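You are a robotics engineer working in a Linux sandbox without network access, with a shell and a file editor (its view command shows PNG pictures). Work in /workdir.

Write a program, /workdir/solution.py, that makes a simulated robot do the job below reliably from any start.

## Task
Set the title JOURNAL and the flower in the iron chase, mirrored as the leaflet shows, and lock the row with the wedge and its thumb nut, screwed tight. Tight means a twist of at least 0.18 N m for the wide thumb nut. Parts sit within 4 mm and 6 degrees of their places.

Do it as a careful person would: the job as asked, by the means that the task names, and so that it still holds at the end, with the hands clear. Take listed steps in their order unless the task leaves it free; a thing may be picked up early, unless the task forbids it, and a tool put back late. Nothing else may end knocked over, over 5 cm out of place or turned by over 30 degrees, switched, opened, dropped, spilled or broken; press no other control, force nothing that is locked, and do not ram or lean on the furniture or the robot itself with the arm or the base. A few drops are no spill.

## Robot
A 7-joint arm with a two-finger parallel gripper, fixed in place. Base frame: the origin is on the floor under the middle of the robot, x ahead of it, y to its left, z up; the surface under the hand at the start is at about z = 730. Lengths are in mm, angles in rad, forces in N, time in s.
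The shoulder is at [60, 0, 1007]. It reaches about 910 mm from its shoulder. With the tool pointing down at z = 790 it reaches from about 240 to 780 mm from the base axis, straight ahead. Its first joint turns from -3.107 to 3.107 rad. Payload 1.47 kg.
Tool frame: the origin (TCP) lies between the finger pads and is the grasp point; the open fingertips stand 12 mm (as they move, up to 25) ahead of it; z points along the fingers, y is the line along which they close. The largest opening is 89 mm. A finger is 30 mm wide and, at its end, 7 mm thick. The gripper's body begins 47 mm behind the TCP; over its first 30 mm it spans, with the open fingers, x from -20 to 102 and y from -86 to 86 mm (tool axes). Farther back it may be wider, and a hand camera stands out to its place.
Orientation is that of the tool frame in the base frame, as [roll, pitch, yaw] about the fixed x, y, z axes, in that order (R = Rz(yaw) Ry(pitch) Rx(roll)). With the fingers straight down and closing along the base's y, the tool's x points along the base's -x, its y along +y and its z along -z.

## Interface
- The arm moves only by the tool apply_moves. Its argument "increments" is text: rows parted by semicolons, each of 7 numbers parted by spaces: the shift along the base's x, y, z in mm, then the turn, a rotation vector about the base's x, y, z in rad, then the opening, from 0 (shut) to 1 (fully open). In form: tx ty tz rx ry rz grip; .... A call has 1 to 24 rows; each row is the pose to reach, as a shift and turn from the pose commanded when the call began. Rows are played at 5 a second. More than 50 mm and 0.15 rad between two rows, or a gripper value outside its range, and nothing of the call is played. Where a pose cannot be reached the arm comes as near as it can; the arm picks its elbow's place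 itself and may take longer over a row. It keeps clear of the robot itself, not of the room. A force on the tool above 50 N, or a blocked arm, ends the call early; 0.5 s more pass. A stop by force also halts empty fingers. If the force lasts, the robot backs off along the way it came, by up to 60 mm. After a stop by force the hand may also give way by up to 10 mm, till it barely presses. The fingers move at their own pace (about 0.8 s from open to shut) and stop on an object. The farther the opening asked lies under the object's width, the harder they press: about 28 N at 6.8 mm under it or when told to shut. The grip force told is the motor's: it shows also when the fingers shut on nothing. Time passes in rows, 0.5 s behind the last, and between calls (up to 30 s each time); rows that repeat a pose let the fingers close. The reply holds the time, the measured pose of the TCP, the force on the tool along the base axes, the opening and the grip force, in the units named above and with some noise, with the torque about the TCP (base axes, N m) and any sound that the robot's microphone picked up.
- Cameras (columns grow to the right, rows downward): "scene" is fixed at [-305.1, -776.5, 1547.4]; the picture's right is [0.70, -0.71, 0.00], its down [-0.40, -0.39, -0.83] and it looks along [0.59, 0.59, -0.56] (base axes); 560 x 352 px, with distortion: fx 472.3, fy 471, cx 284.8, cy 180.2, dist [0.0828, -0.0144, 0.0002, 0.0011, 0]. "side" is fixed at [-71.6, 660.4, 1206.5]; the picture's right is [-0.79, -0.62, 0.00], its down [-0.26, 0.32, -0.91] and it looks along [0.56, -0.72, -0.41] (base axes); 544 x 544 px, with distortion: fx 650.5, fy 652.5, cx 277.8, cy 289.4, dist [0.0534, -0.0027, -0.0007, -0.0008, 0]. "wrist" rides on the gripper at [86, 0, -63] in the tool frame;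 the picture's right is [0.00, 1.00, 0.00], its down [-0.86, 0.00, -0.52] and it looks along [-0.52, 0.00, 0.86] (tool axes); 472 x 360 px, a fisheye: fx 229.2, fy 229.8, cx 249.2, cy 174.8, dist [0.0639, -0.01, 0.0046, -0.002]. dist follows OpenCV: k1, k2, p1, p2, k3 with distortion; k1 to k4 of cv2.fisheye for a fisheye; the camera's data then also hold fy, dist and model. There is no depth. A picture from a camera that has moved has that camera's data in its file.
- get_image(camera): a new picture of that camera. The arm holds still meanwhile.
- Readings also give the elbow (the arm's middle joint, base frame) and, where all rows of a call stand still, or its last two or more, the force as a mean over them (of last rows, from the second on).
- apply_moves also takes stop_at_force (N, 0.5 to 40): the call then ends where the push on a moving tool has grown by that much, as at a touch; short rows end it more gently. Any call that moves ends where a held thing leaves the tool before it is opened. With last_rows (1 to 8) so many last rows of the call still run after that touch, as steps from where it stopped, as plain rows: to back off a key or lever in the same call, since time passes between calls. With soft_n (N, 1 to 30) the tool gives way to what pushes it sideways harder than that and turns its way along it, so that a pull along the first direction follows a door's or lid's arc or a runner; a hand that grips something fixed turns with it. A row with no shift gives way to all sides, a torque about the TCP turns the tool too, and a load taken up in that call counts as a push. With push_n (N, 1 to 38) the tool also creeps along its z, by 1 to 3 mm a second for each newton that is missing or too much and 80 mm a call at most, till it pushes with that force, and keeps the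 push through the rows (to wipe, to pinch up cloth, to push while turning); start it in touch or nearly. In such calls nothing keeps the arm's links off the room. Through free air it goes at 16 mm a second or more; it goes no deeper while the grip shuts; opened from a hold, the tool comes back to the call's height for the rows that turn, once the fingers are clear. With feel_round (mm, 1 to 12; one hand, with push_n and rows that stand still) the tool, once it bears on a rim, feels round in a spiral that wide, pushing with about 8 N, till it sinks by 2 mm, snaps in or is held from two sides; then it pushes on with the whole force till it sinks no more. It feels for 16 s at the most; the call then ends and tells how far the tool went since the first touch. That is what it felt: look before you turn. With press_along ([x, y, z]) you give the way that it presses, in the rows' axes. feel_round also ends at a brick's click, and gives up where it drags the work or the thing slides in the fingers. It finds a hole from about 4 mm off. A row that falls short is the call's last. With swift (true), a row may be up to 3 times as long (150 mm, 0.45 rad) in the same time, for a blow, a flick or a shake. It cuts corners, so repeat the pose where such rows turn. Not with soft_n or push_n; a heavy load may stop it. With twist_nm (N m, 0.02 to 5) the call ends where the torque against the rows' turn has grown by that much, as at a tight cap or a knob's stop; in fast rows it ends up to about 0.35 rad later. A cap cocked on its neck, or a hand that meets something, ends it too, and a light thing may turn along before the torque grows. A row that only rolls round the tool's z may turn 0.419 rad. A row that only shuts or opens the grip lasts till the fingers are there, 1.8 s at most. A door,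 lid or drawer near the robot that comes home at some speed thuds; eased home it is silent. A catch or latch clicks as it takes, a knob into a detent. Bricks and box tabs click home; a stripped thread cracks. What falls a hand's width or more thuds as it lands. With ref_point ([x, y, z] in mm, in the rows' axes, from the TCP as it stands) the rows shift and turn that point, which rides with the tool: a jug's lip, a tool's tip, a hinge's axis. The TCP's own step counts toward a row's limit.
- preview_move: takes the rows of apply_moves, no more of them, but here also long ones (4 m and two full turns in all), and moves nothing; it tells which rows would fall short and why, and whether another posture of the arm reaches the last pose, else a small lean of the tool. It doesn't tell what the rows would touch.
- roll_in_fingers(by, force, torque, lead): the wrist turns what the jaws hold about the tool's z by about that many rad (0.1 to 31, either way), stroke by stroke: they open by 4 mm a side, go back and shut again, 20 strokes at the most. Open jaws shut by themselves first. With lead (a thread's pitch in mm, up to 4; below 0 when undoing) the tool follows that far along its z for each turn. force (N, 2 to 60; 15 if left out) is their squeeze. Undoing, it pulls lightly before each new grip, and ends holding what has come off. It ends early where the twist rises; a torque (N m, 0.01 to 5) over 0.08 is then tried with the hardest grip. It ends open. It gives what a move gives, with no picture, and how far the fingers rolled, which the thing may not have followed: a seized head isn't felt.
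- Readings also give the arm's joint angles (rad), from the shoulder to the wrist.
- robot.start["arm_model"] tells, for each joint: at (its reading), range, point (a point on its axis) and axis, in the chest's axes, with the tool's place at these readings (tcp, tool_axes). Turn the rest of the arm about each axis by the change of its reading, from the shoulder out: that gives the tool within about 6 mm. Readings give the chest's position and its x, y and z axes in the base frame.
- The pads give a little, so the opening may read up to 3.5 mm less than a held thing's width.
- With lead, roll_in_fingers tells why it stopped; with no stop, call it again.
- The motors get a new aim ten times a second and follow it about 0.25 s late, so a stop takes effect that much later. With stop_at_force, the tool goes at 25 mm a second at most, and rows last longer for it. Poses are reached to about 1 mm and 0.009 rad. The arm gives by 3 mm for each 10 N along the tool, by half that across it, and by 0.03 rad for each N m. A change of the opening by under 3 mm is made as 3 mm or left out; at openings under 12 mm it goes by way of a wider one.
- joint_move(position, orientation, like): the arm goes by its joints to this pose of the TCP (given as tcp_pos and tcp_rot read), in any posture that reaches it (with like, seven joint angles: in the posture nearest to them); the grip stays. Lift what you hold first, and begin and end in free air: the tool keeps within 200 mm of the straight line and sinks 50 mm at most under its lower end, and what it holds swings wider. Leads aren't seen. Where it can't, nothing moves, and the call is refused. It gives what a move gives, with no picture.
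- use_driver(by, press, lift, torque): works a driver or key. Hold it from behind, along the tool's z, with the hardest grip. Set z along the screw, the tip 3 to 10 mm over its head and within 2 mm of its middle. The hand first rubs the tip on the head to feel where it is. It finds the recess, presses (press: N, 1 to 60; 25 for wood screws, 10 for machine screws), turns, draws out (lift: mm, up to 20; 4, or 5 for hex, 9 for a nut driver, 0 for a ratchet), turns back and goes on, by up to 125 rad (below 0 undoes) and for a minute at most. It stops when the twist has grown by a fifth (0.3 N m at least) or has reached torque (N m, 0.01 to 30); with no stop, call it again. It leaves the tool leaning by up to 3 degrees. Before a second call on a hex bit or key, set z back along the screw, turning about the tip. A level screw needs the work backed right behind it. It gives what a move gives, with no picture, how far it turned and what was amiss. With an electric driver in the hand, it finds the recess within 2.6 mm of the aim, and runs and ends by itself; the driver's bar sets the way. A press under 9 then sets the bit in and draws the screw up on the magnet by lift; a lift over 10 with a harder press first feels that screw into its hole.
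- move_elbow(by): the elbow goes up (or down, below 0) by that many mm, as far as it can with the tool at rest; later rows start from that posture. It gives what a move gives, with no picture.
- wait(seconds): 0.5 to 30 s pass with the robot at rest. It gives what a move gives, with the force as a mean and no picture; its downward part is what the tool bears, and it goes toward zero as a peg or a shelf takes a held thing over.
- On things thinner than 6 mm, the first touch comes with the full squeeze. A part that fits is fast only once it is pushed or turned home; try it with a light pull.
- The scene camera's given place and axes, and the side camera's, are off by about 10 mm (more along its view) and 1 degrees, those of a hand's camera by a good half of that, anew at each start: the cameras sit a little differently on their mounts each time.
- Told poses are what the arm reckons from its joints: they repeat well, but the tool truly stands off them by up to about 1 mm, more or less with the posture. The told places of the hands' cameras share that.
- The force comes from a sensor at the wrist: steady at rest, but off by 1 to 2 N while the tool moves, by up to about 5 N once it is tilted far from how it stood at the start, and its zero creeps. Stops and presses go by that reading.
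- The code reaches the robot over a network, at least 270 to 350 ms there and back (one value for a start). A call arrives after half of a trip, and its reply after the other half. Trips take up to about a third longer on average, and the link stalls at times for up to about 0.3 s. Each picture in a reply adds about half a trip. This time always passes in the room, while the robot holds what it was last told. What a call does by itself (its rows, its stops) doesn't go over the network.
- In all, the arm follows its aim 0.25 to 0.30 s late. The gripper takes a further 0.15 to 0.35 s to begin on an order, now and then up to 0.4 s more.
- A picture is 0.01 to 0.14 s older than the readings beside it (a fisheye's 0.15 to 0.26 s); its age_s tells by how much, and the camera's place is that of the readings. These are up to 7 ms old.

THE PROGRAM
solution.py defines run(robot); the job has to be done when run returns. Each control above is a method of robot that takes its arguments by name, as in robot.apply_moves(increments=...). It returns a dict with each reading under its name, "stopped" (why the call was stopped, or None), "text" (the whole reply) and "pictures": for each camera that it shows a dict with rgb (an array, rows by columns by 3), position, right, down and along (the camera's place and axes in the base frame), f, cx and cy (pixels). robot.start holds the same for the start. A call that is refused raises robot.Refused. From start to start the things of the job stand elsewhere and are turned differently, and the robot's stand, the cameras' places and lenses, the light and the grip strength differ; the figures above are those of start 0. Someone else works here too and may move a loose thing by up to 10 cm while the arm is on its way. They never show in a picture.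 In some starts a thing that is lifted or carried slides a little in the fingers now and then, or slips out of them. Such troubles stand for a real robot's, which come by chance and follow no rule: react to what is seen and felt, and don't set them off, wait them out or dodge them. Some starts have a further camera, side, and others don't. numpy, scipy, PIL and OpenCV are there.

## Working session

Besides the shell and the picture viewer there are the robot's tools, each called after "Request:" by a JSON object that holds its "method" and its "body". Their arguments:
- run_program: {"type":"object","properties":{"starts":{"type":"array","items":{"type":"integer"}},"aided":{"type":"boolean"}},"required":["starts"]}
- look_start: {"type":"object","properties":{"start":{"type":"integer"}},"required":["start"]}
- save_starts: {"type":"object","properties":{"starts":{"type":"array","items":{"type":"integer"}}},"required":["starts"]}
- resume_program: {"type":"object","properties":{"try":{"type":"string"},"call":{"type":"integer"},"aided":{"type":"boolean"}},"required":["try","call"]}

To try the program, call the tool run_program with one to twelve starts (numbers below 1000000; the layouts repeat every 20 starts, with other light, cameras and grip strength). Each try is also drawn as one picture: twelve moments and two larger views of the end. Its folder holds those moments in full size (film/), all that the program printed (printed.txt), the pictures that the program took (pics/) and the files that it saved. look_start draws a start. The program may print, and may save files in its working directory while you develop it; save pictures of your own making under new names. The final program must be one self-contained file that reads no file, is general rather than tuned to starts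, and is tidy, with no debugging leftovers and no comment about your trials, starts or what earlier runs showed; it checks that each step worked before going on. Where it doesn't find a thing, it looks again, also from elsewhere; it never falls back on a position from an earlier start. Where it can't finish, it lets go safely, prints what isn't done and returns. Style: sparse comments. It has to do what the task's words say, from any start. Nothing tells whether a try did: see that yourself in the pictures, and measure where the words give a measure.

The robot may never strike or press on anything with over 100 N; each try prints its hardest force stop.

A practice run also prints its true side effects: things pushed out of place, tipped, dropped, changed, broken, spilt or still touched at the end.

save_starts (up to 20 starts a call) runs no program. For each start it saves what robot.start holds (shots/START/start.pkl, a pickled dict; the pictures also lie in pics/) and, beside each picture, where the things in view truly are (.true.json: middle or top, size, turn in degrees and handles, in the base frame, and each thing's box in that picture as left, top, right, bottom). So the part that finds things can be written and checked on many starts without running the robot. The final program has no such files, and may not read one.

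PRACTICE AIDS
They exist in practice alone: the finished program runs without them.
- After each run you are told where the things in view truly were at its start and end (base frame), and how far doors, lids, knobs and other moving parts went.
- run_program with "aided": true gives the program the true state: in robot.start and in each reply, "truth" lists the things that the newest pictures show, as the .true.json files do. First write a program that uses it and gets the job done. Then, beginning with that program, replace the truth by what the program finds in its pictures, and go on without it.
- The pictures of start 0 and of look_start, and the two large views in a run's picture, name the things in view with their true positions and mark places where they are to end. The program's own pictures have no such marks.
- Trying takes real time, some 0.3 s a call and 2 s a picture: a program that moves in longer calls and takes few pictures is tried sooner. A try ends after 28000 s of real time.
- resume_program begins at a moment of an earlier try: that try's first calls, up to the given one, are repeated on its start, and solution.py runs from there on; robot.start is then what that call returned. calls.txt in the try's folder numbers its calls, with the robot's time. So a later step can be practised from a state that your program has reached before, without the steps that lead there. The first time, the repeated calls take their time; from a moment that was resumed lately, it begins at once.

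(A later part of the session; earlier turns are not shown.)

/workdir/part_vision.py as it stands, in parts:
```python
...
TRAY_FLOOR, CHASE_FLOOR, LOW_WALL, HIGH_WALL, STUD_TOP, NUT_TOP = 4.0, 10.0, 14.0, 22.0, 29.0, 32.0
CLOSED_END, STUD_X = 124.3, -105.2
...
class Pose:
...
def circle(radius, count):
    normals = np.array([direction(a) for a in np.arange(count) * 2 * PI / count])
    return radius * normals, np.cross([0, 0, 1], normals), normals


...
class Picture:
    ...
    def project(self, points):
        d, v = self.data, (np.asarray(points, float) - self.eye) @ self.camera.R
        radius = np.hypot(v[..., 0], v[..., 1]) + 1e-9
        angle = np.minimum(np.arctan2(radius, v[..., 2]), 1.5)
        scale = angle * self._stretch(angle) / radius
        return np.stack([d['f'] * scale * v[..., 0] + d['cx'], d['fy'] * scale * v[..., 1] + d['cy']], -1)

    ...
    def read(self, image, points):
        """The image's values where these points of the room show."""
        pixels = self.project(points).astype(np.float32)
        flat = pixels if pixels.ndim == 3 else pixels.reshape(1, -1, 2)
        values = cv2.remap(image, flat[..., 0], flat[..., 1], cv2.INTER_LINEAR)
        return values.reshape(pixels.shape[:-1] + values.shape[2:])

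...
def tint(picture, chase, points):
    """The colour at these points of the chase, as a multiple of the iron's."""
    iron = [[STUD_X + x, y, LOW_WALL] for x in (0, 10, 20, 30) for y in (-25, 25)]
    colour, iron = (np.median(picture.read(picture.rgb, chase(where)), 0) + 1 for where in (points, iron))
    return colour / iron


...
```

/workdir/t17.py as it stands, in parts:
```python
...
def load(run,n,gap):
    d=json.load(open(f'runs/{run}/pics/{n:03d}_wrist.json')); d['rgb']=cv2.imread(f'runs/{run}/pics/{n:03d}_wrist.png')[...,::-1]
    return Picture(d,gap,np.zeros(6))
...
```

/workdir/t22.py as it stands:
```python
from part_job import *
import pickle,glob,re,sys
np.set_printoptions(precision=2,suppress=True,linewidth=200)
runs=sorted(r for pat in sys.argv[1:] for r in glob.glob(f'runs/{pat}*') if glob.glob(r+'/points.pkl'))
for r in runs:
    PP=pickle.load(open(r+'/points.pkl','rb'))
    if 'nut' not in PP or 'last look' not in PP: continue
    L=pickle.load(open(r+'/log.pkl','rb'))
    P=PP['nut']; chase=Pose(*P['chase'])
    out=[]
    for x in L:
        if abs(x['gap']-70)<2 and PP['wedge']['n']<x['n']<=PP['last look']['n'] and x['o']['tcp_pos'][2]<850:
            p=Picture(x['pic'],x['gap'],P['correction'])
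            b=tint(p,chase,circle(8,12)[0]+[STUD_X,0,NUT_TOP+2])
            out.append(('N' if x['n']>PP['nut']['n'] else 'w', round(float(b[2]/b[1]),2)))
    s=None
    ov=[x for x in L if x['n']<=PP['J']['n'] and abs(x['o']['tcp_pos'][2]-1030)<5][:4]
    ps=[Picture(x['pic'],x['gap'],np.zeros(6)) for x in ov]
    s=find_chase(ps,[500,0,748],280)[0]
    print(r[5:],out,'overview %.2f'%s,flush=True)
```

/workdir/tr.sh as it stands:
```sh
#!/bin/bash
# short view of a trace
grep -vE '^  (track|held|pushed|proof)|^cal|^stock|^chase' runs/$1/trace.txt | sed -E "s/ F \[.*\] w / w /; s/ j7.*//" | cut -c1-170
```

Request:
{"method": "run_program", "body": {"starts": [42,43,52,53,54,55,56,57,58,59], "aided": true}}

```text
start 42: the program ran to its end; ended at 966 s after 354 calls; force stops 0; side effects: none; picture: runs/032_start42/film.png
truly, at the start (base frame, mm): iron type chase middle [460.0, -16.0, 744.0], turned -167.0 degrees; letter j block middle [510.0, -309.0, 746.0], turned -96.0 degrees; letter o block middle [509.0, 302.0, 746.0], turned -80.0 degrees; letter u block middle [390.0, -173.0, 746.0], turned -97.0 degrees; letter r block middle [480.0, 414.0, 746.0], turned -78.0 degrees; letter n block middle [529.0, -195.0, 746.0], turned -95.0 degrees; letter a block middle [459.0, -184.0, 746.0], turned -96.0 degrees; letter l block middle [412.0, 397.0, 746.0], turned -80.0 degrees; flower ornament block middle [441.0, 284.0, 746.0], turned -74.0 degrees; dark wooden wedge middle [354.0, 340.0, 740.0], turned -76.0 degrees; wide thumb nut middle [375.0, -270.0, 739.0], turned -99.0 degrees; letter k block middle [441.0, -298.0, 746.0], turned -96.0 degrees; red type tray middle [450.0, -241.0, 734.0], turned -99.0 degrees; letter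 t block middle [519.0, -252.0, 746.0], turned -95.0 degrees; folded blue t-shirt middle [415.0, -535.0, 761.0], turned -89.0 degrees; folded blue t-shirt middle [425.0, -530.0, 740.0], turned -91.0 degrees
truly, at the end (base frame, mm): iron type chase middle [460.0, -17.0, 744.0], turned -167.0 degrees; letter j block middle [348.0, -43.0, 752.0], turned -167.0 degrees; letter o block middle [368.0, -38.0, 752.0], turned -167.0 degrees; letter u block middle [390.0, -33.0, 752.0], turned -167.0 degrees; letter r block middle [412.0, -28.0, 752.0], turned -167.0 degrees; letter n block middle [435.0, -23.0, 752.0], turned -167.0 degrees; letter a block middle [460.0, -17.0, 752.0], turned -167.0 degrees; letter l block middle [482.0, -12.0, 752.0], turned -167.0 degrees; flower ornament block middle [506.0, -7.0, 752.0], turned -167.0 degrees; dark wooden wedge middle [551.0, 4.0, 746.0], turned -167.0 degrees; wide thumb nut middle [563.0, 7.0, 757.0], turned -56.0 degrees; typesetting leaflet middle [730.0, 16.0, 863.0], turned -94.0 degrees; red type tray middle [450.0, -241.0, 734.0], turned -99.0 degrees; letter t block middle [519.0, -252.0, 746.0], turned -95.0 degrees; letter k block middle [441.0, -298.0, 746.0], turned -96.0 degrees
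wedge: the wedge slipped from the fingers
The row is set and locked.

start 43: the program ran to its end; ended at 993 s after 346 calls; force stops 0; side effects: none; picture: runs/032_start43/film.png
truly, at the start (base frame, mm): iron type chase middle [488.0, 27.0, 744.0], turned 80.0 degrees; letter j block middle [524.0, -326.0, 746.0], turned -99.0 degrees; letter o block middle [493.0, 284.0, 746.0], turned -112.0 degrees; letter u block middle [410.0, -185.0, 746.0], turned -100.0 degrees; letter r block middle [528.0, 394.0, 746.0], turned -110.0 degrees; letter n block middle [548.0, -213.0, 746.0], turned -98.0 degrees; letter a block middle [479.0, -199.0, 746.0], turned -99.0 degrees; letter l block middle [462.0, 416.0, 746.0], turned -112.0 degrees; flower ornament block middle [426.0, 306.0, 746.0], turned -106.0 degrees; dark wooden wedge middle [383.0, 399.0, 740.0], turned -108.0 degrees; wide thumb nut middle [391.0, -281.0, 739.0], turned -102.0 degrees; letter e block middle [511.0, 339.0, 746.0], turned -110.0 degrees; green type tray middle [444.0, 361.0, 734.0], turned -108.0 degrees; typesetting leaflet middle [727.0, 106.0, 863.0], turned -85.0 degrees
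truly, at the end (base frame, mm): iron type chase middle [487.0, 27.0, 744.0], turned 80.0 degrees; letter j block middle [508.0, 140.0, 752.0], turned 80.0 degrees; letter o block middle [504.0, 120.0, 752.0], turned 80.0 degrees; letter u block middle [500.0, 97.0, 752.0], turned 80.0 degrees; letter r block middle [496.0, 75.0, 752.0], turned 80.0 degrees; letter n block middle [492.0, 52.0, 752.0], turned 80.0 degrees; letter a block middle [487.0, 27.0, 752.0], turned 80.0 degrees; letter l block middle [484.0, 4.0, 752.0], turned 80.0 degrees; flower ornament block middle [479.0, -19.0, 752.0], turned 80.0 degrees; dark wooden wedge middle [471.0, -66.0, 746.0], turned 80.0 degrees; wide thumb nut middle [469.0, -77.0, 757.0], turned 127.0 degrees; typesetting leaflet middle [727.0, 106.0, 863.0], turned -85.0 degrees; red type tray middle [467.0, -255.0, 734.0], turned -102.0 degrees
The row is set and locked.

start 52: the program ran to its end; ended at 1022 s after 357 calls; force stops 0; side effects: none; picture: runs/032_start52/film.png
truly, at the start (base frame, mm): iron type chase middle [612.0, -107.0, 744.0], turned 157.0 degrees; letter j block middle [658.0, -486.0, 746.0], turned -83.0 degrees; letter o block middle [678.0, 118.0, 746.0], turned -85.0 degrees; letter u block middle [510.0, -379.0, 746.0], turned -84.0 degrees; letter r block middle [660.0, 232.0, 746.0], turned -83.0 degrees; letter n block middle [650.0, -370.0, 746.0], turned -82.0 degrees; letter a block middle [580.0, -375.0, 746.0], turned -83.0 degrees; letter l block middle [591.0, 222.0, 746.0], turned -85.0 degrees; flower ornament block middle [609.0, 107.0, 746.0], turned -79.0 degrees; dark wooden wedge middle [528.0, 171.0, 740.0], turned -81.0 degrees; wide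 thumb nut middle [517.0, -478.0, 739.0], turned -86.0 degrees; green type tray middle [600.0, 165.0, 734.0], turned -81.0 degrees; letter e block middle [669.0, 175.0, 746.0], turned -83.0 degrees
truly, at the end (base frame, mm): iron type chase middle [612.0, -107.0, 744.0], turned 157.0 degrees; letter j block middle [505.0, -61.0, 752.0], turned 156.0 degrees; letter o block middle [524.0, -69.0, 752.0], turned 156.0 degrees; letter u block middle [546.0, -79.0, 752.0], turned 156.0 degrees; letter r block middle [566.0, -88.0, 752.0], turned 156.0 degrees; letter n block middle [588.0, -97.0, 752.0], turned 156.0 degrees; letter a block middle [611.0, -107.0, 752.0], turned 156.0 degrees; letter l block middle [633.0, -116.0, 752.0], turned 156.0 degrees; flower ornament block middle [655.0, -125.0, 752.0], turned 156.0 degrees; dark wooden wedge middle [696.0, -144.0, 746.0], turned 156.0 degrees; wide thumb nut middle [708.0, -149.0, 757.0], turned -50.0 degrees
The row is set and locked.

start 53: the program ran to its end; ended at 943 s after 342 calls; force stops 0; side effects: none; picture: runs/032_start53/film.png
truly, at the start (base frame, mm): iron type chase middle [589.0, -83.0, 744.0], turned -14.0 degrees; letter j block middle [669.0, -406.0, 746.0], turned -92.0 degrees; letter o block middle [675.0, 165.0, 746.0], turned -74.0 degrees; letter u block middle [541.0, -277.0, 746.0], turned -93.0 degrees; letter r block middle [636.0, 274.0, 746.0], turned -72.0 degrees; letter n block middle [680.0, -290.0, 746.0], turned -91.0 degrees; letter a block middle [610.0, -284.0, 746.0], turned -92.0 degrees; letter l block middle [570.0, 251.0, 746.0], turned -74.0 degrees; flower ornament block middle [609.0, 141.0, 746.0], turned -68.0 degrees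; dark wooden wedge middle [518.0, 188.0, 740.0], turned -70.0 degrees; wide thumb nut middle [531.0, -375.0, 739.0], turned -95.0 degrees; red type tray middle [605.0, -341.0, 734.0], turned -95.0 degrees; letter k block middle [600.0, -399.0, 746.0], turned -92.0 degrees
truly, at the end (base frame, mm): iron type chase middle [589.0, -83.0, 744.0], turned -14.0 degrees; letter j block middle [701.0, -111.0, 752.0], turned -14.0 degrees; letter o block middle [681.0, -106.0, 752.0], turned -14.0 degrees; letter u block middle [658.0, -100.0, 752.0], turned -14.0 degrees; letter r block middle [637.0, -95.0, 752.0], turned -14.0 degrees; letter n block middle [614.0, -89.0, 752.0], turned -14.0 degrees; letter a block middle [589.0, -83.0, 752.0], turned -14.0 degrees; letter l block middle [567.0, -77.0, 752.0], turned -14.0 degrees; flower ornament block middle [544.0, -72.0, 752.0], turned -14.0 degrees; dark wooden wedge middle [498.0, -61.0, 746.0], turned -13.0 degrees; wide thumb nut middle [486.0, -58.0, 757.0], turned 102.0 degrees
The row is set and locked.

start 54: the program ran to its end; ended at 1016 s after 363 calls; force stops 0; side effects: none; picture: runs/032_start54/film.png
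truly, at the start (base frame, mm): iron type chase middle [459.0, -78.0, 744.0], turned 158.0 degrees; letter j block middle [536.0, -378.0, 746.0], turned -78.0 degrees; letter o block middle [511.0, 173.0, 746.0], turned -71.0 degrees; letter u block middle [380.0, -285.0, 746.0], turned -79.0 degrees; letter r block middle [466.0, 280.0, 746.0], turned -69.0 degrees; letter n block middle [518.0, -264.0, 746.0], turned -77.0 degrees; letter a block middle [449.0, -274.0, 746.0], turned -78.0 degrees; letter l block middle [401.0, 252.0, 746.0], turned -71.0 degrees; flower ornament block middle [447.0, 146.0, 746.0], turned -65.0 degrees; dark wooden wedge middle [353.0, 187.0, 740.0], turned -67.0 degrees; wide thumb nut middle [395.0, -383.0, 739.0], turned -81.0 degrees; green type tray middle [424.0, 199.0, 734.0], turned -67.0 degrees; letter e block middle [489.0, 226.0, 746.0], turned -69.0 degrees; typesetting leaflet middle [721.0, -46.0, 863.0], turned -89.0 degrees
truly, at the end (base frame, mm): iron type chase middle [458.0, -79.0, 744.0], turned 158.0 degrees; letter j block middle [351.0, -36.0, 752.0], turned 158.0 degrees; letter o block middle [370.0, -44.0, 752.0], turned 158.0 degrees; letter u block middle [392.0, -52.0, 752.0], turned 158.0 degrees; letter r block middle [413.0, -61.0, 752.0], turned 158.0 degrees; letter n block middle [434.0, -70.0, 752.0], turned 158.0 degrees; letter a block middle [458.0, -79.0, 752.0], turned 158.0 degrees; letter l block middle [479.0, -88.0, 752.0], turned 158.0 degrees; flower ornament block middle [501.0, -96.0, 752.0], turned 158.0 degrees; dark wooden wedge middle [545.0, -114.0, 746.0], turned 158.0 degrees; wide thumb nut middle [556.0, -119.0, 757.0], turned 137.0 degrees; typesetting leaflet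 middle [721.0, -46.0, 863.0], turned -89.0 degrees; letter t block middle [527.0, -321.0, 746.0], turned -77.0 degrees; red type tray middle [458.0, -332.0, 734.0], turned -81.0 degrees; letter k block middle [467.0, -389.0, 746.0], turned -78.0 degrees
The row is set and locked.

start 55: the program ran to its end; ended at 761 s after 328 calls; force stops 0; side effects: none; picture: runs/032_start55/film.png
truly, at the start (base frame, mm): iron type chase middle [502.0, -14.0, 744.0], turned 18.0 degrees; letter j block middle [551.0, -444.0, 746.0], turned -91.0 degrees; letter o block middle [550.0, 195.0, 746.0], turned -102.0 degrees; letter u block middle [420.0, -318.0, 746.0], turned -92.0 degrees; letter r block middle [567.0, 310.0, 746.0], turned -100.0 degrees; letter n block middle [560.0, -328.0, 746.0], turned -90.0 degrees; letter a block middle [490.0, -323.0, 746.0], turned -91.0 degrees; letter l block middle [497.0, 320.0, 746.0], turned -102.0 degrees; flower ornament block middle [481.0, 205.0, 746.0], turned -96.0 degrees; dark wooden wedge middle [422.0, 289.0, 740.0], turned -98.0 degrees; wide thumb nut middle [413.0, -416.0, 739.0], turned -94.0 degrees; letter e block middle [558.0, 252.0, 746.0], turned -100.0 degrees; green type tray middle [489.0, 262.0, 734.0], turned -98.0 degrees; typesetting leaflet middle [775.0, -128.0, 863.0], turned -89.0 degrees
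truly, at the end (base frame, mm): iron type chase middle [502.0, -14.0, 744.0], turned 18.0 degrees; letter j block middle [613.0, 20.0, 752.0], turned 18.0 degrees; letter o block middle [593.0, 15.0, 752.0], turned 18.0 degrees; letter u block middle [571.0, 8.0, 752.0], turned 18.0 degrees; letter r block middle [550.0, 0.0, 752.0], turned 18.0 degrees; letter n block middle [527.0, -7.0, 752.0], turned 18.0 degrees; letter a block middle [503.0, -14.0, 752.0], turned 18.0 degrees; letter l block middle [481.0, -22.0, 752.0], turned 18.0 degrees; flower ornament block middle [458.0, -29.0, 752.0], turned 17.0 degrees; dark wooden wedge middle [427.0, 94.0, 736.0], turned 151.0 degrees; wide thumb nut middle [413.0, -416.0, 739.0], turned -94.0 degrees; green type tray middle [489.0, 262.0, 734.0], turned -98.0 degrees; letter e block middle [558.0, 252.0, 746.0], turned -100.0 degrees
wedge: the wedge slipped from the fingers
wedge: the fingers met something beside the wedge
wedge: the fingers missed the wedge
wedge: the wedge slipped from the fingers
wedge: the fingers missed the wedge
wedge: the fingers missed the wedge
wedge: the fingers missed the wedge
Not done: wedge, nut, last look

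start 56: the program ran to its end; ended at 988 s after 351 calls; force stops 0; side effects: none; picture: runs/032_start56/film.png
truly, at the start (base frame, mm): iron type chase middle [577.0, 122.0, 744.0], turned -131.0 degrees; letter j block middle [578.0, -293.0, 746.0], turned -102.0 degrees; letter o block middle [587.0, 328.0, 746.0], turned -97.0 degrees; letter u block middle [474.0, -144.0, 746.0], turned -103.0 degrees; letter r block middle [592.0, 444.0, 746.0], turned -95.0 degrees; letter n block middle [609.0, -181.0, 746.0], turned -101.0 degrees; letter a block middle [541.0, -163.0, 746.0], turned -102.0 degrees; letter l block middle [522.0, 447.0, 746.0], turned -97.0 degrees; flower ornament block middle [517.0, 331.0, 746.0], turned -91.0 degrees; dark wooden wedge middle [451.0, 409.0, 740.0], turned -93.0 degrees; wide thumb nut middle [448.0, -239.0, 739.0], turned -105.0 degrees; red type tray middle [526.0, -219.0, 734.0], turned -105.0 degrees; letter k block middle [510.0, -275.0, 746.0], turned -102.0 degrees; letter t block middle [593.0, -237.0, 746.0], turned -101.0 degrees; folded blue t-shirt middle [515.0, -484.0, 761.0], turned -89.0 degrees; folded blue t-shirt middle [525.0, -480.0, 740.0], turned -91.0 degrees
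truly, at the end (base frame, mm): iron type chase middle [577.0, 122.0, 744.0], turned -131.0 degrees; letter j block middle [501.0, 35.0, 752.0], turned -131.0 degrees; letter o block middle [515.0, 51.0, 752.0], turned -131.0 degrees; letter u block middle [530.0, 68.0, 752.0], turned -131.0 degrees; letter r block middle [545.0, 85.0, 752.0], turned -131.0 degrees; letter n block middle [560.0, 103.0, 752.0], turned -131.0 degrees; letter a block middle [577.0, 122.0, 752.0], turned -131.0 degrees; letter l block middle [592.0, 139.0, 752.0], turned -131.0 degrees; flower ornament block middle [608.0, 157.0, 752.0], turned -131.0 degrees; dark wooden wedge middle [639.0, 192.0, 746.0], turned -131.0 degrees; wide thumb nut middle [647.0, 201.0, 757.0], turned -47.0 degrees; green type tray middle [520.0, 389.0, 734.0], turned -93.0 degrees; letter e block middle [590.0, 386.0, 746.0], turned -95.0 degrees
The row is set and locked.

start 57: the program ran to its end; ended at 897 s after 324 calls; force stops 0; side effects: none; picture: runs/032_start57/film.png
truly, at the start (base frame, mm): iron type chase middle [501.0, 25.0, 744.0], turned -3.0 degrees; letter j block middle [522.0, -340.0, 746.0], turned -86.0 degrees; letter o block middle [549.0, 188.0, 746.0], turned -97.0 degrees; letter u block middle [380.0, -225.0, 746.0], turned -87.0 degrees; letter r block middle [554.0, 304.0, 746.0], turned -95.0 degrees; letter n block middle [520.0, -224.0, 746.0], turned -85.0 degrees; letter a block middle [450.0, -225.0, 746.0], turned -86.0 degrees; letter l block middle [484.0, 307.0, 746.0], turned -97.0 degrees; flower ornament block middle [479.0, 192.0, 746.0], turned -91.0 degrees; dark wooden wedge middle [412.0, 270.0, 740.0], turned -93.0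 degrees; wide thumb nut middle [381.0, -324.0, 739.0], turned -89.0 degrees; green type tray middle [481.0, 249.0, 734.0], turned -93.0 degrees; letter e block middle [551.0, 246.0, 746.0], turned -95.0 degrees
truly, at the end (base frame, mm): iron type chase middle [501.0, 24.0, 744.0], turned -3.0 degrees; letter j block middle [616.0, 19.0, 752.0], turned -3.0 degrees; letter o block middle [596.0, 20.0, 752.0], turned -3.0 degrees; letter u block middle [572.0, 21.0, 752.0], turned -3.0 degrees; letter r block middle [550.0, 22.0, 752.0], turned -3.0 degrees; letter n block middle [527.0, 23.0, 752.0], turned -3.0 degrees; letter a block middle [501.0, 24.0, 752.0], turned -3.0 degrees; letter l block middle [478.0, 25.0, 752.0], turned -3.0 degrees; flower ornament block middle [455.0, 26.0, 752.0], turned -3.0 degrees; dark wooden wedge middle [407.0, 29.0, 746.0], turned -3.0 degrees; wide thumb nut middle [396.0, 29.0, 757.0], turned -41.0 degrees; green type tray middle [481.0, 249.0, 734.0], turned -93.0 degrees; letter e block middle [551.0, 246.0, 746.0], turned -95.0 degrees; typesetting leaflet middle [771.0, -9.0, 863.0], turned -85.0 degrees
The row is set and locked.

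start 58: the program ran to its end; ended at 991 s after 424 calls; force stops 0; side effects: none; picture: runs/032_start58/film.png
truly, at the start (base frame, mm): iron type chase middle [409.0, -14.0, 744.0], turned 123.0 degrees; letter j block middle [470.0, -356.0, 746.0], turned -85.0 degrees; letter o block middle [496.0, 225.0, 746.0], turned -84.0 degrees; letter u block middle [326.0, -245.0, 746.0], turned -86.0 degrees; letter r block middle [475.0, 339.0, 746.0], turned -82.0 degrees; letter n block middle [466.0, -240.0, 746.0], turned -84.0 degrees; letter a block middle [396.0, -243.0, 746.0], turned -85.0 degrees; letter l block middle [406.0, 327.0, 746.0], turned -84.0 degrees; flower ornament block middle [427.0, 213.0, 746.0], turned -78.0 degrees; dark wooden wedge middle [345.0, 274.0, 740.0], turned -80.0 degrees; wide thumb nut middle [329.0, -344.0, 739.0], turned -88.0 degrees; typesetting leaflet middle [665.0, -97.0, 863.0], turned -82.0 degrees; letter t block middle [468.0, -298.0, 746.0], turned -84.0 degrees; red type tray middle [398.0, -301.0, 734.0], turned -88.0 degrees; letter e block middle [485.0, 282.0, 746.0], turned -82.0 degrees; green type tray middle [417.0, 270.0, 734.0], turned -80.0 degrees
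truly, at the end (base frame, mm): iron type chase middle [426.0, -122.0, 749.0], turned 107.0 degrees; letter j block middle [393.0, -11.0, 752.0], turned 107.0 degrees; letter o block middle [399.0, -31.0, 753.0], turned 107.0 degrees; letter u block middle [406.0, -53.0, 754.0], turned 107.0 degrees; letter r block middle [412.0, -74.0, 754.0], turned 107.0 degrees; letter n block middle [419.0, -97.0, 755.0], turned 107.0 degrees; letter a block middle [427.0, -121.0, 756.0], turned 107.0 degrees; letter l block middle [433.0, -143.0, 757.0], turned 107.0 degrees; flower ornament block middle [440.0, -166.0, 758.0], turned 107.0 degrees; dark wooden wedge middle [453.0, -210.0, 753.0], turned 107.0 degrees; wide thumb nut middle [457.0, -222.0, 771.0], turned 66.0 degrees; letter t block middle [468.0, -298.0, 746.0], turned -84.0 degrees; red type tray middle [398.0, -301.0, 734.0], turned -88.0 degrees; letter k block middle [400.0, -359.0, 746.0], turned -85.0 degrees; typesetting leaflet middle [665.0, -97.0, 863.0], turned -82.0 degrees
nut: the nut has not stayed on the stud
nut: the nut slipped from the fingers
nut: the nut slipped from the fingers
nut: the nut slipped from the fingers
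nut: the nut slipped from the fingers
nut: the nut slipped from the fingers
nut: the nut slipped from the fingers
Not done: nut, last look

start 59: the program ran to its end; ended at 1130 s after 427 calls; force stops 0; side effects: none; picture: runs/032_start59/film.png
truly, at the start (base frame, mm): iron type chase middle [438.0, 54.0, 744.0], turned -23.0 degrees; letter j block middle [505.0, -360.0, 746.0], turned -95.0 degrees; letter o block middle [496.0, 253.0, 746.0], turned -92.0 degrees; letter u block middle [383.0, -226.0, 746.0], turned -96.0 degrees; letter r block middle [492.0, 369.0, 746.0], turned -90.0 degrees; letter n block middle [521.0, -245.0, 746.0], turned -94.0 degrees; letter a block middle [452.0, -235.0, 746.0], turned -95.0 degrees; letter l block middle [422.0, 366.0, 746.0], turned -92.0 degrees; flower ornament block middle [426.0, 250.0, 746.0], turned -86.0 degrees; dark wooden wedge middle [353.0, 323.0, 740.0], turned -88.0 degrees; wide thumb nut middle [369.0, -323.0, 739.0], turned -98.0 degrees; typesetting leaflet middle [710.0, -14.0, 863.0], turned -93.0 degrees; letter e block middle [494.0, 311.0, 746.0], turned -90.0 degrees; green type tray middle [424.0, 308.0, 734.0], turned -88.0 degrees
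truly, at the end (base frame, mm): iron type chase middle [438.0, 53.0, 744.0], turned -23.0 degrees; letter j block middle [544.0, 8.0, 752.0], turned -23.0 degrees; letter o block middle [525.0, 16.0, 752.0], turned -23.0 degrees; letter u block middle [504.0, 25.0, 752.0], turned -23.0 degrees; letter r block middle [483.0, 34.0, 752.0], turned -23.0 degrees; letter n block middle [462.0, 43.0, 752.0], turned -23.0 degrees; letter a block middle [438.0, 53.0, 752.0], turned -23.0 degrees; letter l block middle [417.0, 62.0, 752.0], turned -23.0 degrees; flower ornament block middle [395.0, 71.0, 752.0], turned -23.0 degrees; dark wooden wedge middle [352.0, 89.0, 746.0], turned -23.0 degrees; wide thumb nut middle [341.0, 94.0, 757.0], turned 133.0 degrees; typesetting leaflet middle [710.0, -14.0, 863.0], turned -93.0 degrees; letter e block middle [498.0, 312.0, 746.0], turned -90.0 degrees; green type tray middle [427.0, 308.0, 734.0], turned -88.0 degrees
wedge: the wedge slipped from the fingers
wedge: stopped in row 3: the held thing left the tool; the commanded pose is now the measured one
wedge: the wedge slipped from the fingers
wedge: the wedge slipped from the fingers
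The row is set and locked.
```

```bash
cd /workdir; ./tr.sh 032_start55 | sed -n '/STEP wedge/,$p' | cut -c1-200; echo; grep -A60 'STEP wedge' runs/032_start58/trace.txt | sed -E "s/ j7.*//" | cut -c1-200
```

```text
== STEP wedge n 228
  seen wedge [423.55 298.86   2.15] [0.14 0.37 1.85] [0.13 1.3  1.85] -0.001
  grip wedge axis 1 suits True [0. 0. 0.] heading 1.43 tilt 0.00 cost 0.00
236 gripped wedge t 566.0 p [422.6, 287.7, 765.7] [-3.138, -0.002, 1.431] w 30.0 27.8
238 NOTE t 572.1 p [417.4, 122.1, 811.6] [-3.138, 0.0, -0.701] w 0.0 22.1
238 LOST wedge t 572.1 p [417.4, 122.1, 811.6] [-3.138, 0.0, -0.701] w 0.0 22.1
{'name': 'dark wooden wedge', 'centre': [441.0, 132.0, 736.0], 'size': [61.0, 30.0, 12.0], 'yaw': 145.0, 'tilt': 0, 'foot_top_z': [730.0, 742.0]}
wedge: the wedge slipped from the fingers
239 SETBACK t 572.1 p [417.4, 122.1, 811.6] [-3.138, 0.0, -0.701] w 0.0 22.1
  seen wedge [449.82 125.65   0.83] [-0.56 -0.16  3.17] [-0.07 -2.23  3.17] 0.004
  grip wedge axis 1 suits True [0. 0. 0.] heading -0.61 tilt 0.00 cost 0.02
wedge: the fingers met something beside the wedge
248 SETBACK t 589.5 p [440.8, 134.1, 762.7] [-3.138, 0.0, -0.615] w 41.6 0.0
  seen wedge [449.78 125.31   1.3 ] [-0.08 -0.57  2.7 ] [ 0.02 -1.9   2.7 ] -0.003
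  grip wedge axis 1 suits True [0. 0. 0.] heading -0.62 tilt 0.00 cost 0.02
262 gripped wedge t 621.0 p [440.5, 133.0, 765.9] [3.142, 0.0, -0.613] w 0.0 22.7
wedge: the fingers missed the wedge
263 SETBACK t 623.3 p [440.2, 132.9, 765.2] [-3.14, 0.0, -0.616] w 42.0 0.0
  seen wedge [446.97 120.39   0.99] [-0.01 -0.55  3.01] [-0.03 -2.1   3.01] 0.003
  grip wedge axis 1 suits True [0. 0. 0.] heading -0.60 tilt 0.00 cost 0.02
277 gripped wedge t 653.8 p [437.2, 128.2, 761.0] [-3.14, 0.0, -0.606] w 30.0 27.8
279 NOTE t 657.6 p [431.0, 83.1, 811.6] [-3.138, 0.002, -1.192] w 0.0 22.4
279 LOST wedge t 657.6 p [431.0, 83.1, 811.6] [-3.138, 0.002, -1.192] w 0.0 22.4
{'name': 'dark wooden wedge', 'centre': [430.0, 101.0, 736.0], 'size': [61.0, 30.0, 12.0], 'yaw': 149.0, 'tilt': 0, 'foot_top_z': [730.0, 742.0]}
wedge: the wedge slipped from the fingers
280 SETBACK t 657.6 p [431.0, 83.1, 811.6] [-3.138, 0.002, -1.192] w 0.0 22.4
  seen wedge [439.95  95.06   1.23] [ 0.1  -0.35  2.77] [ 0.68 -1.83  2.77] 0.010
  grip wedge axis 1 suits True [0. 0. 0.] heading -0.54 tilt 0.00 cost 0.01
294 gripped wedge t 688.4 p [429.6, 101.4, 766.1] [3.14, -0.002, -0.54] w 0.0 21.9
wedge: the fingers missed the wedge
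295 SETBACK t 690.9 p [429.6, 101.6, 765.2] [3.14, -0.002, -0.54] w 42.0 0.0
  seen wedge [440.12  94.52   2.53] [-0.36 -0.3   1.47] [ 0.32 -1.05  1.47] 0.000
  grip wedge axis 1 suits True [0. 0. 0.] heading -0.54 tilt 0.00 cost 0.02
309 gripped wedge t 720.8 p [429.9, 100.7, 766.0] [-3.141, 0.0, -0.534] w 0.0 21.9
wedge: the fingers missed the wedge
310 SETBACK t 722.8 p [430.1, 101.0, 765.4] [-3.141, 0.0, -0.534] w 42.0 0.1
  seen wedge [437.74  90.63   1.3 ] [-0.14 -0.5   2.7 ] [ 0.11 -1.92  2.7 ] -0.002
  grip wedge axis 1 suits True [0. 0. 0.] heading -0.50 tilt 0.00 cost 0.02
324 gripped wedge t 752.7 p [427.6, 97.4, 766.0] [3.14, 0.0, -0.504] w 0.0 22.0
wedge: the fingers missed the wedge
325 SETBACK t 754.9 p [427.7, 97.4, 765.3] [3.14, 0.0, -0.504] w 42.0 0.0
Not done: wedge, nut, last look

== STEP wedge n 234
  seen wedge [342.08 286.6    5.26] [-0.2   0.27 -1.26] [-0.14  0.88 -1.26] -0.000
  grip wedge axis 1 suits True [0. 0. 0.] heading -1.39 tilt 0.00 cost 0.00
242 gripped wedge t 557.1 p [344.4, 274.3, 764.1] [3.138, -0.002, -1.386] F [0.5, -0.8, 0.0] T [0.12, 0.06, -0.01] w 29.9 23.2
  held wedge [ 0.    0.   -1.68] lean 0.005 share 0.44 n 246 1
  track [-0.    0.09  0.16] -0.0001 1.00
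  lower 0 left -0.4 [ 0.3 -0.6  0. ]
  wedge left -0.4 [ 0.3 -0.6  0. ]
  track [ 0.16  0.24 -0.27] 0.0002 1.00
== STEP nut n 254
  seen nut [ 329.54 -342.5     3.67] [ 0.14 -0.08  0.33] [-0.11 -0.23  0.33] -0.000
  grip nut axis 1 suits True [ 0.   0.  -2.5] heading -1.57 tilt 0.00 cost 0.00
262 gripped nut t 603.5 p [329.5, -343.0, 761.1] [3.138, 0.0, -1.567] F [0.3, -0.7, -0.4] T [0.11, 0.03, -0.02] w 26.0 23.5
  held nut [0.   0.   0.05] lean 0.004 share 0.71 n 266 0
  track [-0.96 -0.74 -0.19] -0.0017 0.99
  lower 0 left -0.5 [ 1.1 -1.  -2.6]
270 turned t 624.9 p [466.0, -102.6, 785.0] [3.138, 0.001, 1.059] F [-0.7, -4.0, -0.5] T [0.08, 0.06, 0.0] w 26.0 23.2
271 caught t 626.3 p [466.0, -102.6, 785.0] [-3.142, 0.002, 1.061] F [-1.8, -2.8, 0.4] T [0.11, 0.09, -0.04] w 26.0 22.7
  track [0.3  0.7  0.23] 0.0006 1.00
  track [ 0.15 -0.23  0.22] 0.0004 1.00
  track [ 0.13  0.29 -0.  ] 0.0003 1.00
nut: the nut has not stayed on the stud
279 SETBACK t 636.4 p [466.9, -100.9, 824.7] [3.138, -0.002, 2.152] F [0.3, -0.4, 0.3] T [0.07, 0.03, -0.02] w 70.0 0.1
  fallen nut 0.58 [ 465.77 -101.24  761.93] glyph 0.50 up 1.00 [[466.0, -102.0, 763.0], 0] n 291
  grip nut axis 1 suits False [ 0.  0. -3.] heading -0.12 tilt 0.00 cost 2.22
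296 gripped nut t 678.2 p [466.2, -102.0, 784.1] [-3.142, 0.002, -0.12] F [-1.4, -0.9, 0.3] T [0.12, -0.01, -0.02] w 25.7 22.5
  aside nut up 1 tilt 0.07 [ 465.35 -237.89  760.73] heading -1.57 score 66
299 NOTE t 684.5 p [455.9, -229.5, 818.2] [3.138, -0.015, -1.455] F [-0.1, -0.6, -0.1] T [0.09, -0.02, -0.02] w 0.0 18.7
299 LOST nut t 684.5 p [455.9, -229.5, 818.2] [3.138, -0.015, -1.455] F [-0.1, -0.6, -0.1] T [0.09, -0.02, -0.02] w 0.0 18.7
{'name': 'wide thumb nut', 'centre': [455.0, -210.0, 770.0], 'size': [26.0, 26.0, 10.0], 'yaw': 4.0, 'tilt': 2, 'foot_top_z': [765.0, 775.0]}
nut: the nut slipped from the fingers
300 SETBACK t 684.5 p [455.9, -229.5, 818.2] [3.138, -0.015, -1.455] F [-0.1, -0.6, -0.1] T [0.09, -0.02, -0.02] w 0.0 18.7
  fallen nut 0.52 [ 454.63 -208.74  769.94] glyph 0.50 up 0.99 [[455.0, -210.0, 770.0], 2] n 315
  grip nut axis 1 suits False [ 0.  0. -3.] heading -0.84 tilt 0.00 cost 2.22
320 gripped nut t 734.6 p [454.9, -209.1, 792.3] [-3.14, 0.001, -0.836] F [-0.4, -1.2, -0.1] T [0.07, 0.0, -0.03] w 25.7 22.4
  aside nut up 1 tilt -0.12 [ 465.35 -236.66  760.62] heading 1.57 score 67
323 NOTE t 739.5 p [455.1, -217.5, 818.4] [-3.142, -0.012, -0.393] F [0.0, -0.7, -0.5] T [0.09, 0.0, -0.02] w 0.0 18.9
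323 LOST nut t 739.5 p [455.1, -217.5, 818.4] [-3.142, -0.012, -0.393] F [0.0, -0.7, -0.5] T [0.09, 0.0, -0.02] w 0.0 18.9
{'name': 'wide thumb nut', 'centre': [459.0, -210.0, 770.0], 'size': [26.0, 26.0, 10.0], 'yaw': 10.0, 'tilt': 2, 'foot_top_z': [765.0, 776.0]}
nut: the nut slipped from the fingers
324 SETBACK t 739.5 p [455.1, -217.5, 818.4] [-3.142, -0.012, -0.393] F [0.0, -0.7, -0.5] T [0.09, 0.0, -0.02] w 0.0 18.9
  fallen nut 0.56 [ 458.61 -209.4   769.69] glyph 0.50 up 0.99 [[459.0, -210.0, 770.0], 2] n 339
  grip nut axis 1 suits False [ 0.  0. -3.] heading -0.50 tilt 0.00 cost 2.31
344 gripped nut t 789.0 p [459.1, -210.5, 791.8] [3.141, -0.003, -0.501] F [0.7, -0.2, 0.3] T [0.06, 0.08, -0.02] w 25.7 23.0
  aside nut up 1 tilt -0.11 [ 465.35 -236.69  760.45] heading 1.57 score 67
347 NOTE t 793.9 p [455.8, -220.5, 818.1] [-3.14, -0.01, 0.051] F [0.4, -0.4, 0.0] T [0.06, 0.06, -0.01] w 0.0 18.8
347 LOST nut t 793.9 p [455.8, -220.5, 818.1] [-3.14, -0.01, 0.051] F [0.4, -0.4, 0.0] T [0.06, 0.06, -0.01] w 0.0 18.8
{'name': 'wide thumb nut', 'centre': [457.0, -214.0, 770.0], 'size': [26.0, 26.0, 10.0], 'yaw': 34.0, 'tilt': 2, 'foot_top_z': [765.0, 776.0]}
nut: the nut slipped from the fingers
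348 SETBACK t 793.9 p [455.8, -220.5, 818.1] [-3.14, -0.01, 0.051] F [0.4, -0.4, 0.0] T [0.06, 0.06, -0.01] w 0.0 18.8
  fallen nut 0.55 [ 456.73 -213.11  769.43] glyph 0.49 up 0.99 [[457.0, -214.0, 770.0], 2] n 364
  grip nut axis 1 suits False [ 0.  0. -3.] heading -1.64 tilt 0.00 cost 2.32
369 gripped nut t 853.0 p [457.3, -214.1, 791.9] [-3.138, 0.0, -1.644] F [0.6, -0.6, 0.1] T [0.08, 0.13, -0.02] w 25.7 23.0
  aside nut up 1 tilt -0.17 [ 465.35 -235.16  760.55] heading 1.57 score 67
372 NOTE t 858.6 p [454.5, -224.9, 818.0] [3.141, -0.014, -0.651] F [0.8, -0.5, 0.1] T [0.06, 0.1, -0.02] w 0.0 18.6
372 LOST nut t 858.6 p [454.5, -224.9, 818.0] [3.141, -0.014, -0.651] F [0.8, -0.5, 0.1] T [0.06, 0.1, -0.02] w 0.0 18.6
{'name': 'wide thumb nut', 'centre': [454.0, -220.0, 771.0], 'size': [26.0, 26.0, 10.0], 'yaw': 82.0, 'tilt': 2, 'foot_top_z': [765.0, 776.0]}
nut: the nut slipped from the fingers
373 SETBACK t 858.6 p [454.5, -224.9, 818.0] [3.141, -0.014, -0.651] F [0.8, -0.5, 0.1] T [0.06, 0.1, -0.02] w 0.0 18.6
  fallen nut 0.56 [ 453.85 -218.98  770.51] glyph 0.50 up 0.99 [[454.0, -220.0, 771.0], 2] n 389
  grip nut axis 1 suits False [ 0.  0. -3.] heading -0.01 tilt 0.00 cost 2.36
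```

View /workdir/runs/032_start58/film.png

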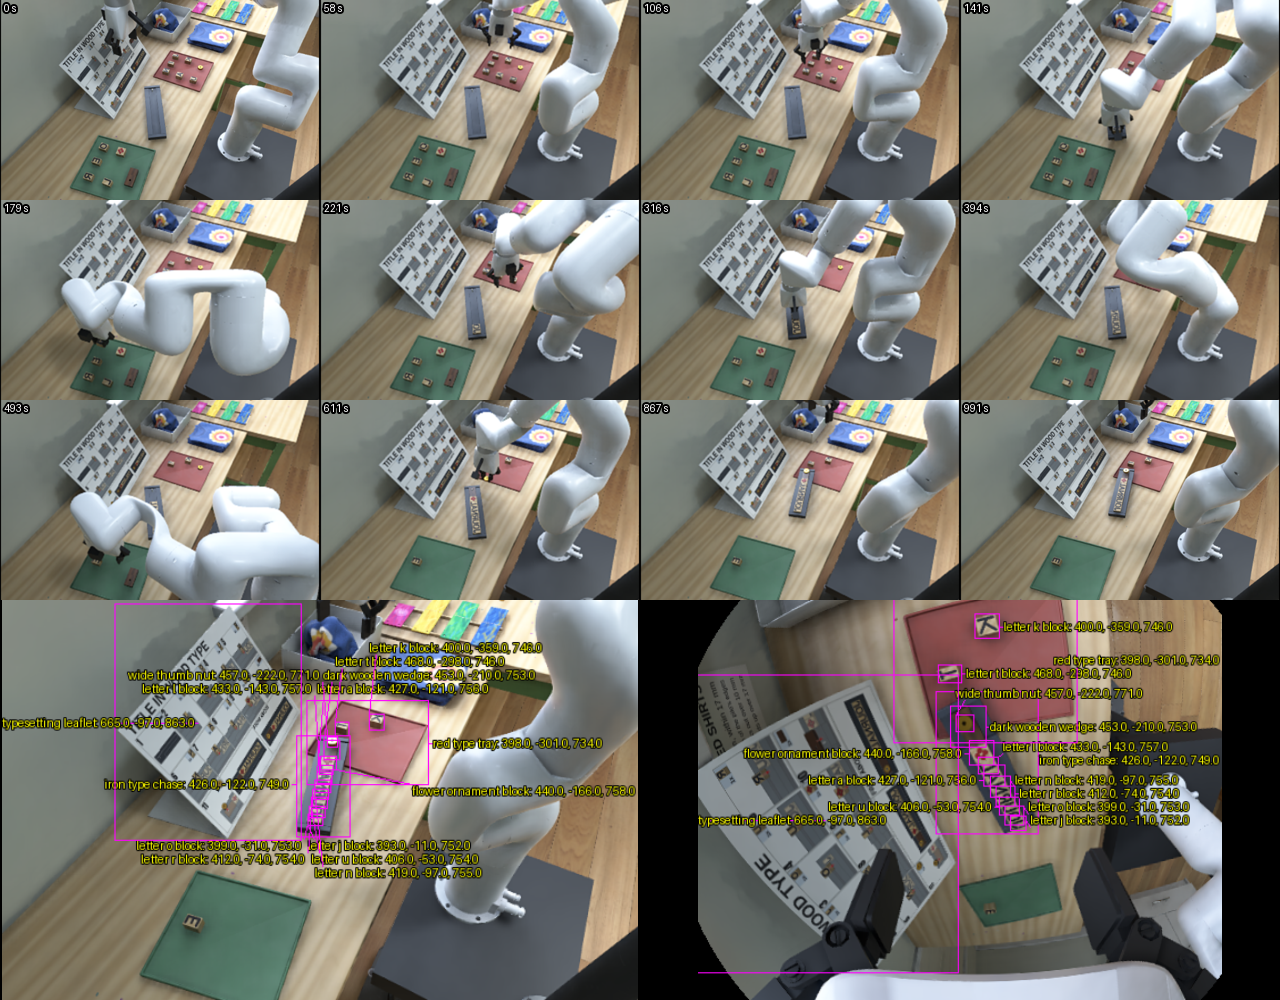

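```bash
cd /workdir; cat > t23.py <<'E'
from part_job import *
import pickle,glob,re,sys
np.set_printoptions(precision=2,suppress=True,linewidth=200)
r='runs/032_start58'
PP=pickle.load(open(r+'/points.pkl','rb'));L=pickle.load(open(r+'/log.pkl','rb'))
P=PP['nut']; chase=Pose(*P['chase'])
ims=[]
for x in L:
    if abs(x['gap']-70)<2 and PP['wedge']['n']<x['n']<=280 and x['o']['tcp_pos'][2]<880:
        p=Picture(x['pic'],x['gap'],P['correction'])
        pts=circle(8,12)[0]+[STUD_X,0,NUT_TOP+2]
        iron = [[STUD_X + x_, y, LOW_WALL] for x_ in (0, 10, 20, 30) for y in (-25, 25)]
        b=tint(p,chase,pts)
        print(x['n'],b,b[2]/b[1],np.median(p.read(p.rgb,chase(pts)),0),np.median(p.read(p.rgb,chase(iron)),0))
        c=p.project(chase([STUD_X,0,30])).astype(int)
        im=cv2.resize(p.rgb[max(0,c[1]-60):c[1]+60,c[0]-60:c[0]+60].astype(np.uint8),(360,360),interpolation=cv2.INTER_CUBIC)
        ims.append(im)
cv2.imwrite('v/a.png',np.hstack(ims)[...,::-1])
E
python3 t23.py; python3 t22.py 032
```

```text
254 [1.51 1.25 1.11] 0.8820339 [123.46 115.23 120.62] [ 81.26  91.73 108.99]
275 [3.19 2.84 1.57] 0.55178356 [234.26 236.2  155.81] [72.85 82.44 98.97]
277 [2.86 2.55 2.03] 0.7972361 [255.   254.85 239.27] [ 88.49  99.46 117.33]
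279 [2.55 2.24 1.9 ] 0.8471923 [255.   254.94 254.3 ] [ 99.26 113.16 133.41]
032_start42 [('w', 0.63), ('N', 0.21), ('N', 0.2)] overview 0.95
032_start43 [('w', 0.73), ('N', 0.33), ('N', 0.28)] overview 0.96
032_start52 [('w', 0.68), ('N', 0.21), ('N', 0.23)] overview 0.97
032_start53 [('w', 0.77), ('N', 0.31), ('N', 0.31)] overview 0.98
032_start54 [('w', 0.63), ('N', 0.21), ('N', 0.21)] overview 0.93
032_start56 [('w', 0.67), ('N', 0.24), ('N', 0.25)] overview 0.96
032_start57 [('w', 0.76), ('N', 0.27), ('N', 0.28)] overview 0.99
032_start59 [('w', 0.69), ('N', 0.29), ('N', 0.32)] overview 0.63
```

View /workdir/v/a.png

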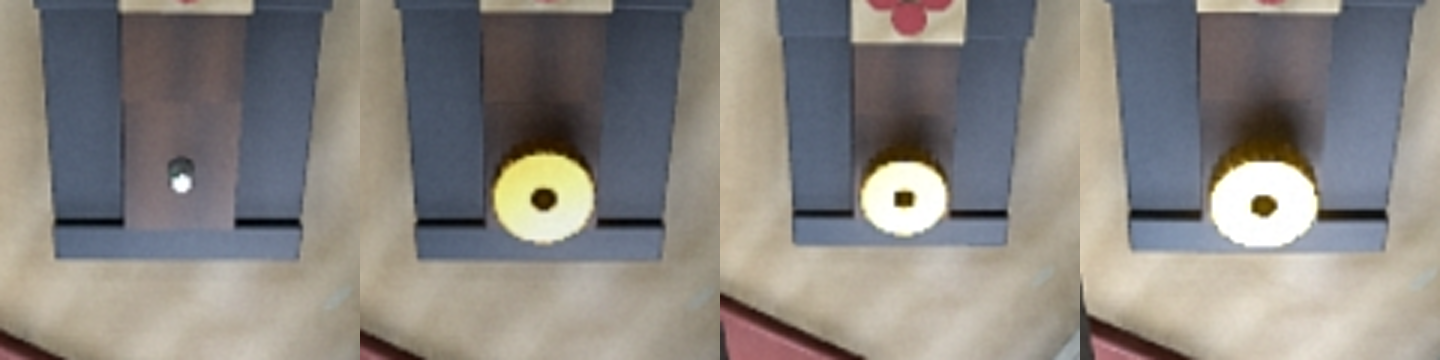

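```bash
cd /workdir; grep -h 'nut top' runs/0{22,23,24,25,26,27,28,31,32}*/trace.txt | awk '{print $3}' | sort -n | tr '\n' ' '; echo; grep -h 'LOST' runs/0{22,23,24,25,26,30,31,32}*/trace.txt | awk '{print $3}' | sort | uniq -c; for r in runs/0{22,23,24,25,26,30,31,32}*; do [ -f $r/trace.txt ] && grep -q LOST $r/trace.txt && echo $r $(grep LOST $r/trace.txt | awk '{print $3}'); done; grep -h '^  held' runs/0{22,23,24,25,26,30,31,32}*/trace.txt | tr -d '[]' | awk '$5>1.5{print $2,$5,$7,$9}' | sort | tr '\n' ';'; echo; ./tr.sh 032_start59 | sed -n '/STEP wedge/,/STEP nut/p' | cut -c1-160; python3 - <<'E'
import json,glob
for f in glob.glob('shots/0/**/*scene*.true.json',recursive=True)[:1]:
    for t in json.load(open(f)) if isinstance(json.load(open(f)),list) else json.load(open(f)).get('things',[]):
        if 'tray' in t['name']: print(t)
E
```

```text
-1.3 -1.3 -1.2 -0.4 -0.4 -0.3 -0.1 0.0 0.1 0.1 0.1 0.1 0.2 0.3 0.3 0.3 0.5 0.5 0.6 0.7 0.8 0.8 1.2 1.2 1.4 1.5 
      1 J
      1 L
      1 R
      1 U
      1 flower
      6 nut
      6 wedge
runs/023_start9 U
runs/031_start42 L flower
runs/031_start43 J R
runs/032_start42 wedge
runs/032_start55 wedge wedge
runs/032_start58 nut nut nut nut nut nut
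runs/032_start59 wedge wedge wedge
A 3.4 0.002 0.77;J 1.66 0.002 0.34;J 1.83 0.004 0.44;J 2.01 0.006 0.57;J 2.44 0.003 0.79;J 2.45 0.002 0.46;J 3.85 0.003 0.51;L 2.56 0.005 0.30;N 3.08 0.001 0.51;N 3.43 0.003 0.78;O 1.54 0.002 0.68;O 2.2 0.002 0.55;O 2.25 0.005 0.78;O 2.65 0.003 0.86;O 3.16 0.002 0.73;R 2.54 0.005 0.35;R 3.57 0.005 0.77;U 2.98 0.003 0.67;flower 2.83 0.001 0.96;wedge 2.45 0.003 0.88;wedge 2.68 0.005 0.74;
== STEP wedge n 216
  seen wedge [351.75 333.41   2.29] [-0.04  0.33  1.71] [-0.08  1.11  1.71] 0.002
  grip wedge axis 1 suits True [0. 0. 0.] heading 1.61 tilt 0.00 cost 0.00
223 gripped wedge t 483.2 p [353.0, 320.2, 765.4] [3.141, 0.003, 1.609] w 30.0 20.8
225 NOTE t 488.0 p [351.7, 92.6, 811.9] [3.138, -0.003, 2.726] w 0.0 16.4
225 LOST wedge t 488.0 p [351.7, 92.6, 811.9] [3.138, -0.003, 2.726] w 0.0 16.4
{'name': 'dark wooden wedge', 'centre': [375.0, 174.0, 736.0], 'size': [61.0, 30.0, 12.0], 'yaw': -19.0, 'tilt': 180, 'foot_top_z': [730.0, 742.0]}
wedge: the wedge slipped from the fingers
226 SETBACK t 488.0 p [351.7, 92.6, 811.9] [3.138, -0.003, 2.726] w 0.0 16.4
  fallen wedge 0.71 [373.65 175.05 735.53] glyph 0.50 up 1.00 [[375.0, 174.0, 736.0], 180] n 238
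  fallen wedge 0.74 [374.46 175.41 737.56] glyph 0.50 up 1.00 [[375.0, 174.0, 736.0], 180] n 248
  grip wedge axis 0 suits False [ 0.  0. -3.] heading 4.37 tilt 0.00 cost 2.23
254 gripped wedge t 554.0 p [375.8, 175.4, 760.9] [3.138, -0.002, -1.908] w 57.5 20.2
255 NOTE t 555.2 p [375.0, 174.7, 782.8] [3.136, -0.002, -1.908] w 32.0 1.9
wedge: stopped in row 3: the held thing left the tool; the commanded pose is now the measured one
255 SETBACK t 555.2 p [375.0, 174.7, 782.8] [3.136, -0.002, -1.908] w 32.0 1.9
256 LOST wedge t 556.7 p [374.9, 173.4, 812.0] [3.138, 0.0, -1.908] w 0.0 17.0
{'name': 'dark wooden wedge', 'centre': [381.0, 172.0, 736.0], 'size': [61.0, 30.0, 12.0], 'yaw': -19.0, 'tilt': 180, 'foot_top_z': [730.0, 742.0]}
wedge: the wedge slipped from the fingers
257 SETBACK t 556.7 p [374.9, 173.4, 812.0] [3.138, 0.0, -1.908] w 0.0 17.0
  seen wedge [369.26 177.08  -1.09] [ 0.07 -0.92  5.09] [ 0.32 -3.2   5.09] -0.003
  grip wedge axis 1 suits True [0. 0. 0.] heading 2.80 tilt 0.00 cost 0.04
272 gripped wedge t 595.7 p [381.0, 172.7, 762.2] [3.14, -0.001, 2.799] w 30.0 21.0
274 NOTE t 599.7 p [351.6, 91.6, 811.6] [3.14, 0.002, 2.737] w 0.0 17.4
274 LOST wedge t 599.7 p [351.6, 91.6, 811.6] [3.14, 0.002, 2.737] w 0.0 17.4
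{'name': 'dark wooden wedge', 'centre': [357.0, 97.0, 757.0], 'size': [61.0, 30.0, 12.0], 'yaw': -29.0, 'tilt': 112, 'foot_top_z': [740.0, 775.0]}
wedge: the wedge slipped from the fingers
275 SETBACK t 599.7 p [351.6, 91.6, 811.6] [3.14, 0.002, 2.737] w 0.0 17.4
  fallen wedge 0.58 [355.63  97.56 757.13] glyph 0.18 up 0.36 [[357.0, 97.0, 757.0], 112] n 290
  fallen wedge 0.67 [355.43  97.95 757.05] glyph 0.17 up 0.35 [[357.0, 97.0, 757.0], 112] n 300
  grip wedge axis 0 suits False [0. 0. 6.] heading 1.05 tilt 0.00 cost 4.71
305 gripped wedge t 672.6 p [355.6, 96.9, 783.9] [3.14, -0.005, 1.053] w 61.2 21.0
  aside wedge up 1 tilt 1.22 [425.08 229.91 762.11] heading 1.57 score 68
  seen wedge [411.87 249.86   3.4 ] [-0.08 -0.08  0.6 ] [ 0.1  -0.39  0.6 ] 0.002
  grip wedge axis 1 suits True [0. 0. 0.] heading 3.12 tilt 0.00 cost 0.03
322 gripped wedge t 718.4 p [424.2, 248.2, 765.7] [-3.136, -0.001, 3.122] w 30.0 20.6
  lower 0 left 18.1 [ 0.2 -0.5 -1. ]
  lower 1 left 0.3 [ 1.  -0.7 -1.1]
  wedge left 0.3 [ 1.  -0.7 -1.1]
== STEP nut n 335
{'name': 'green type tray', 'centre': [424.0, 278.0, 734.0], 'size': [210.0, 240.0, 9.0], 'yaw': -85.0, 'tilt': 0, 'foot_top_z': [730.0, 739.0], 'box': [175, 144, 268, 200]}grep: runs/030*/trace.txt: No such file or directory
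grep: runs/030*/trace.txt: No such file or directory
```

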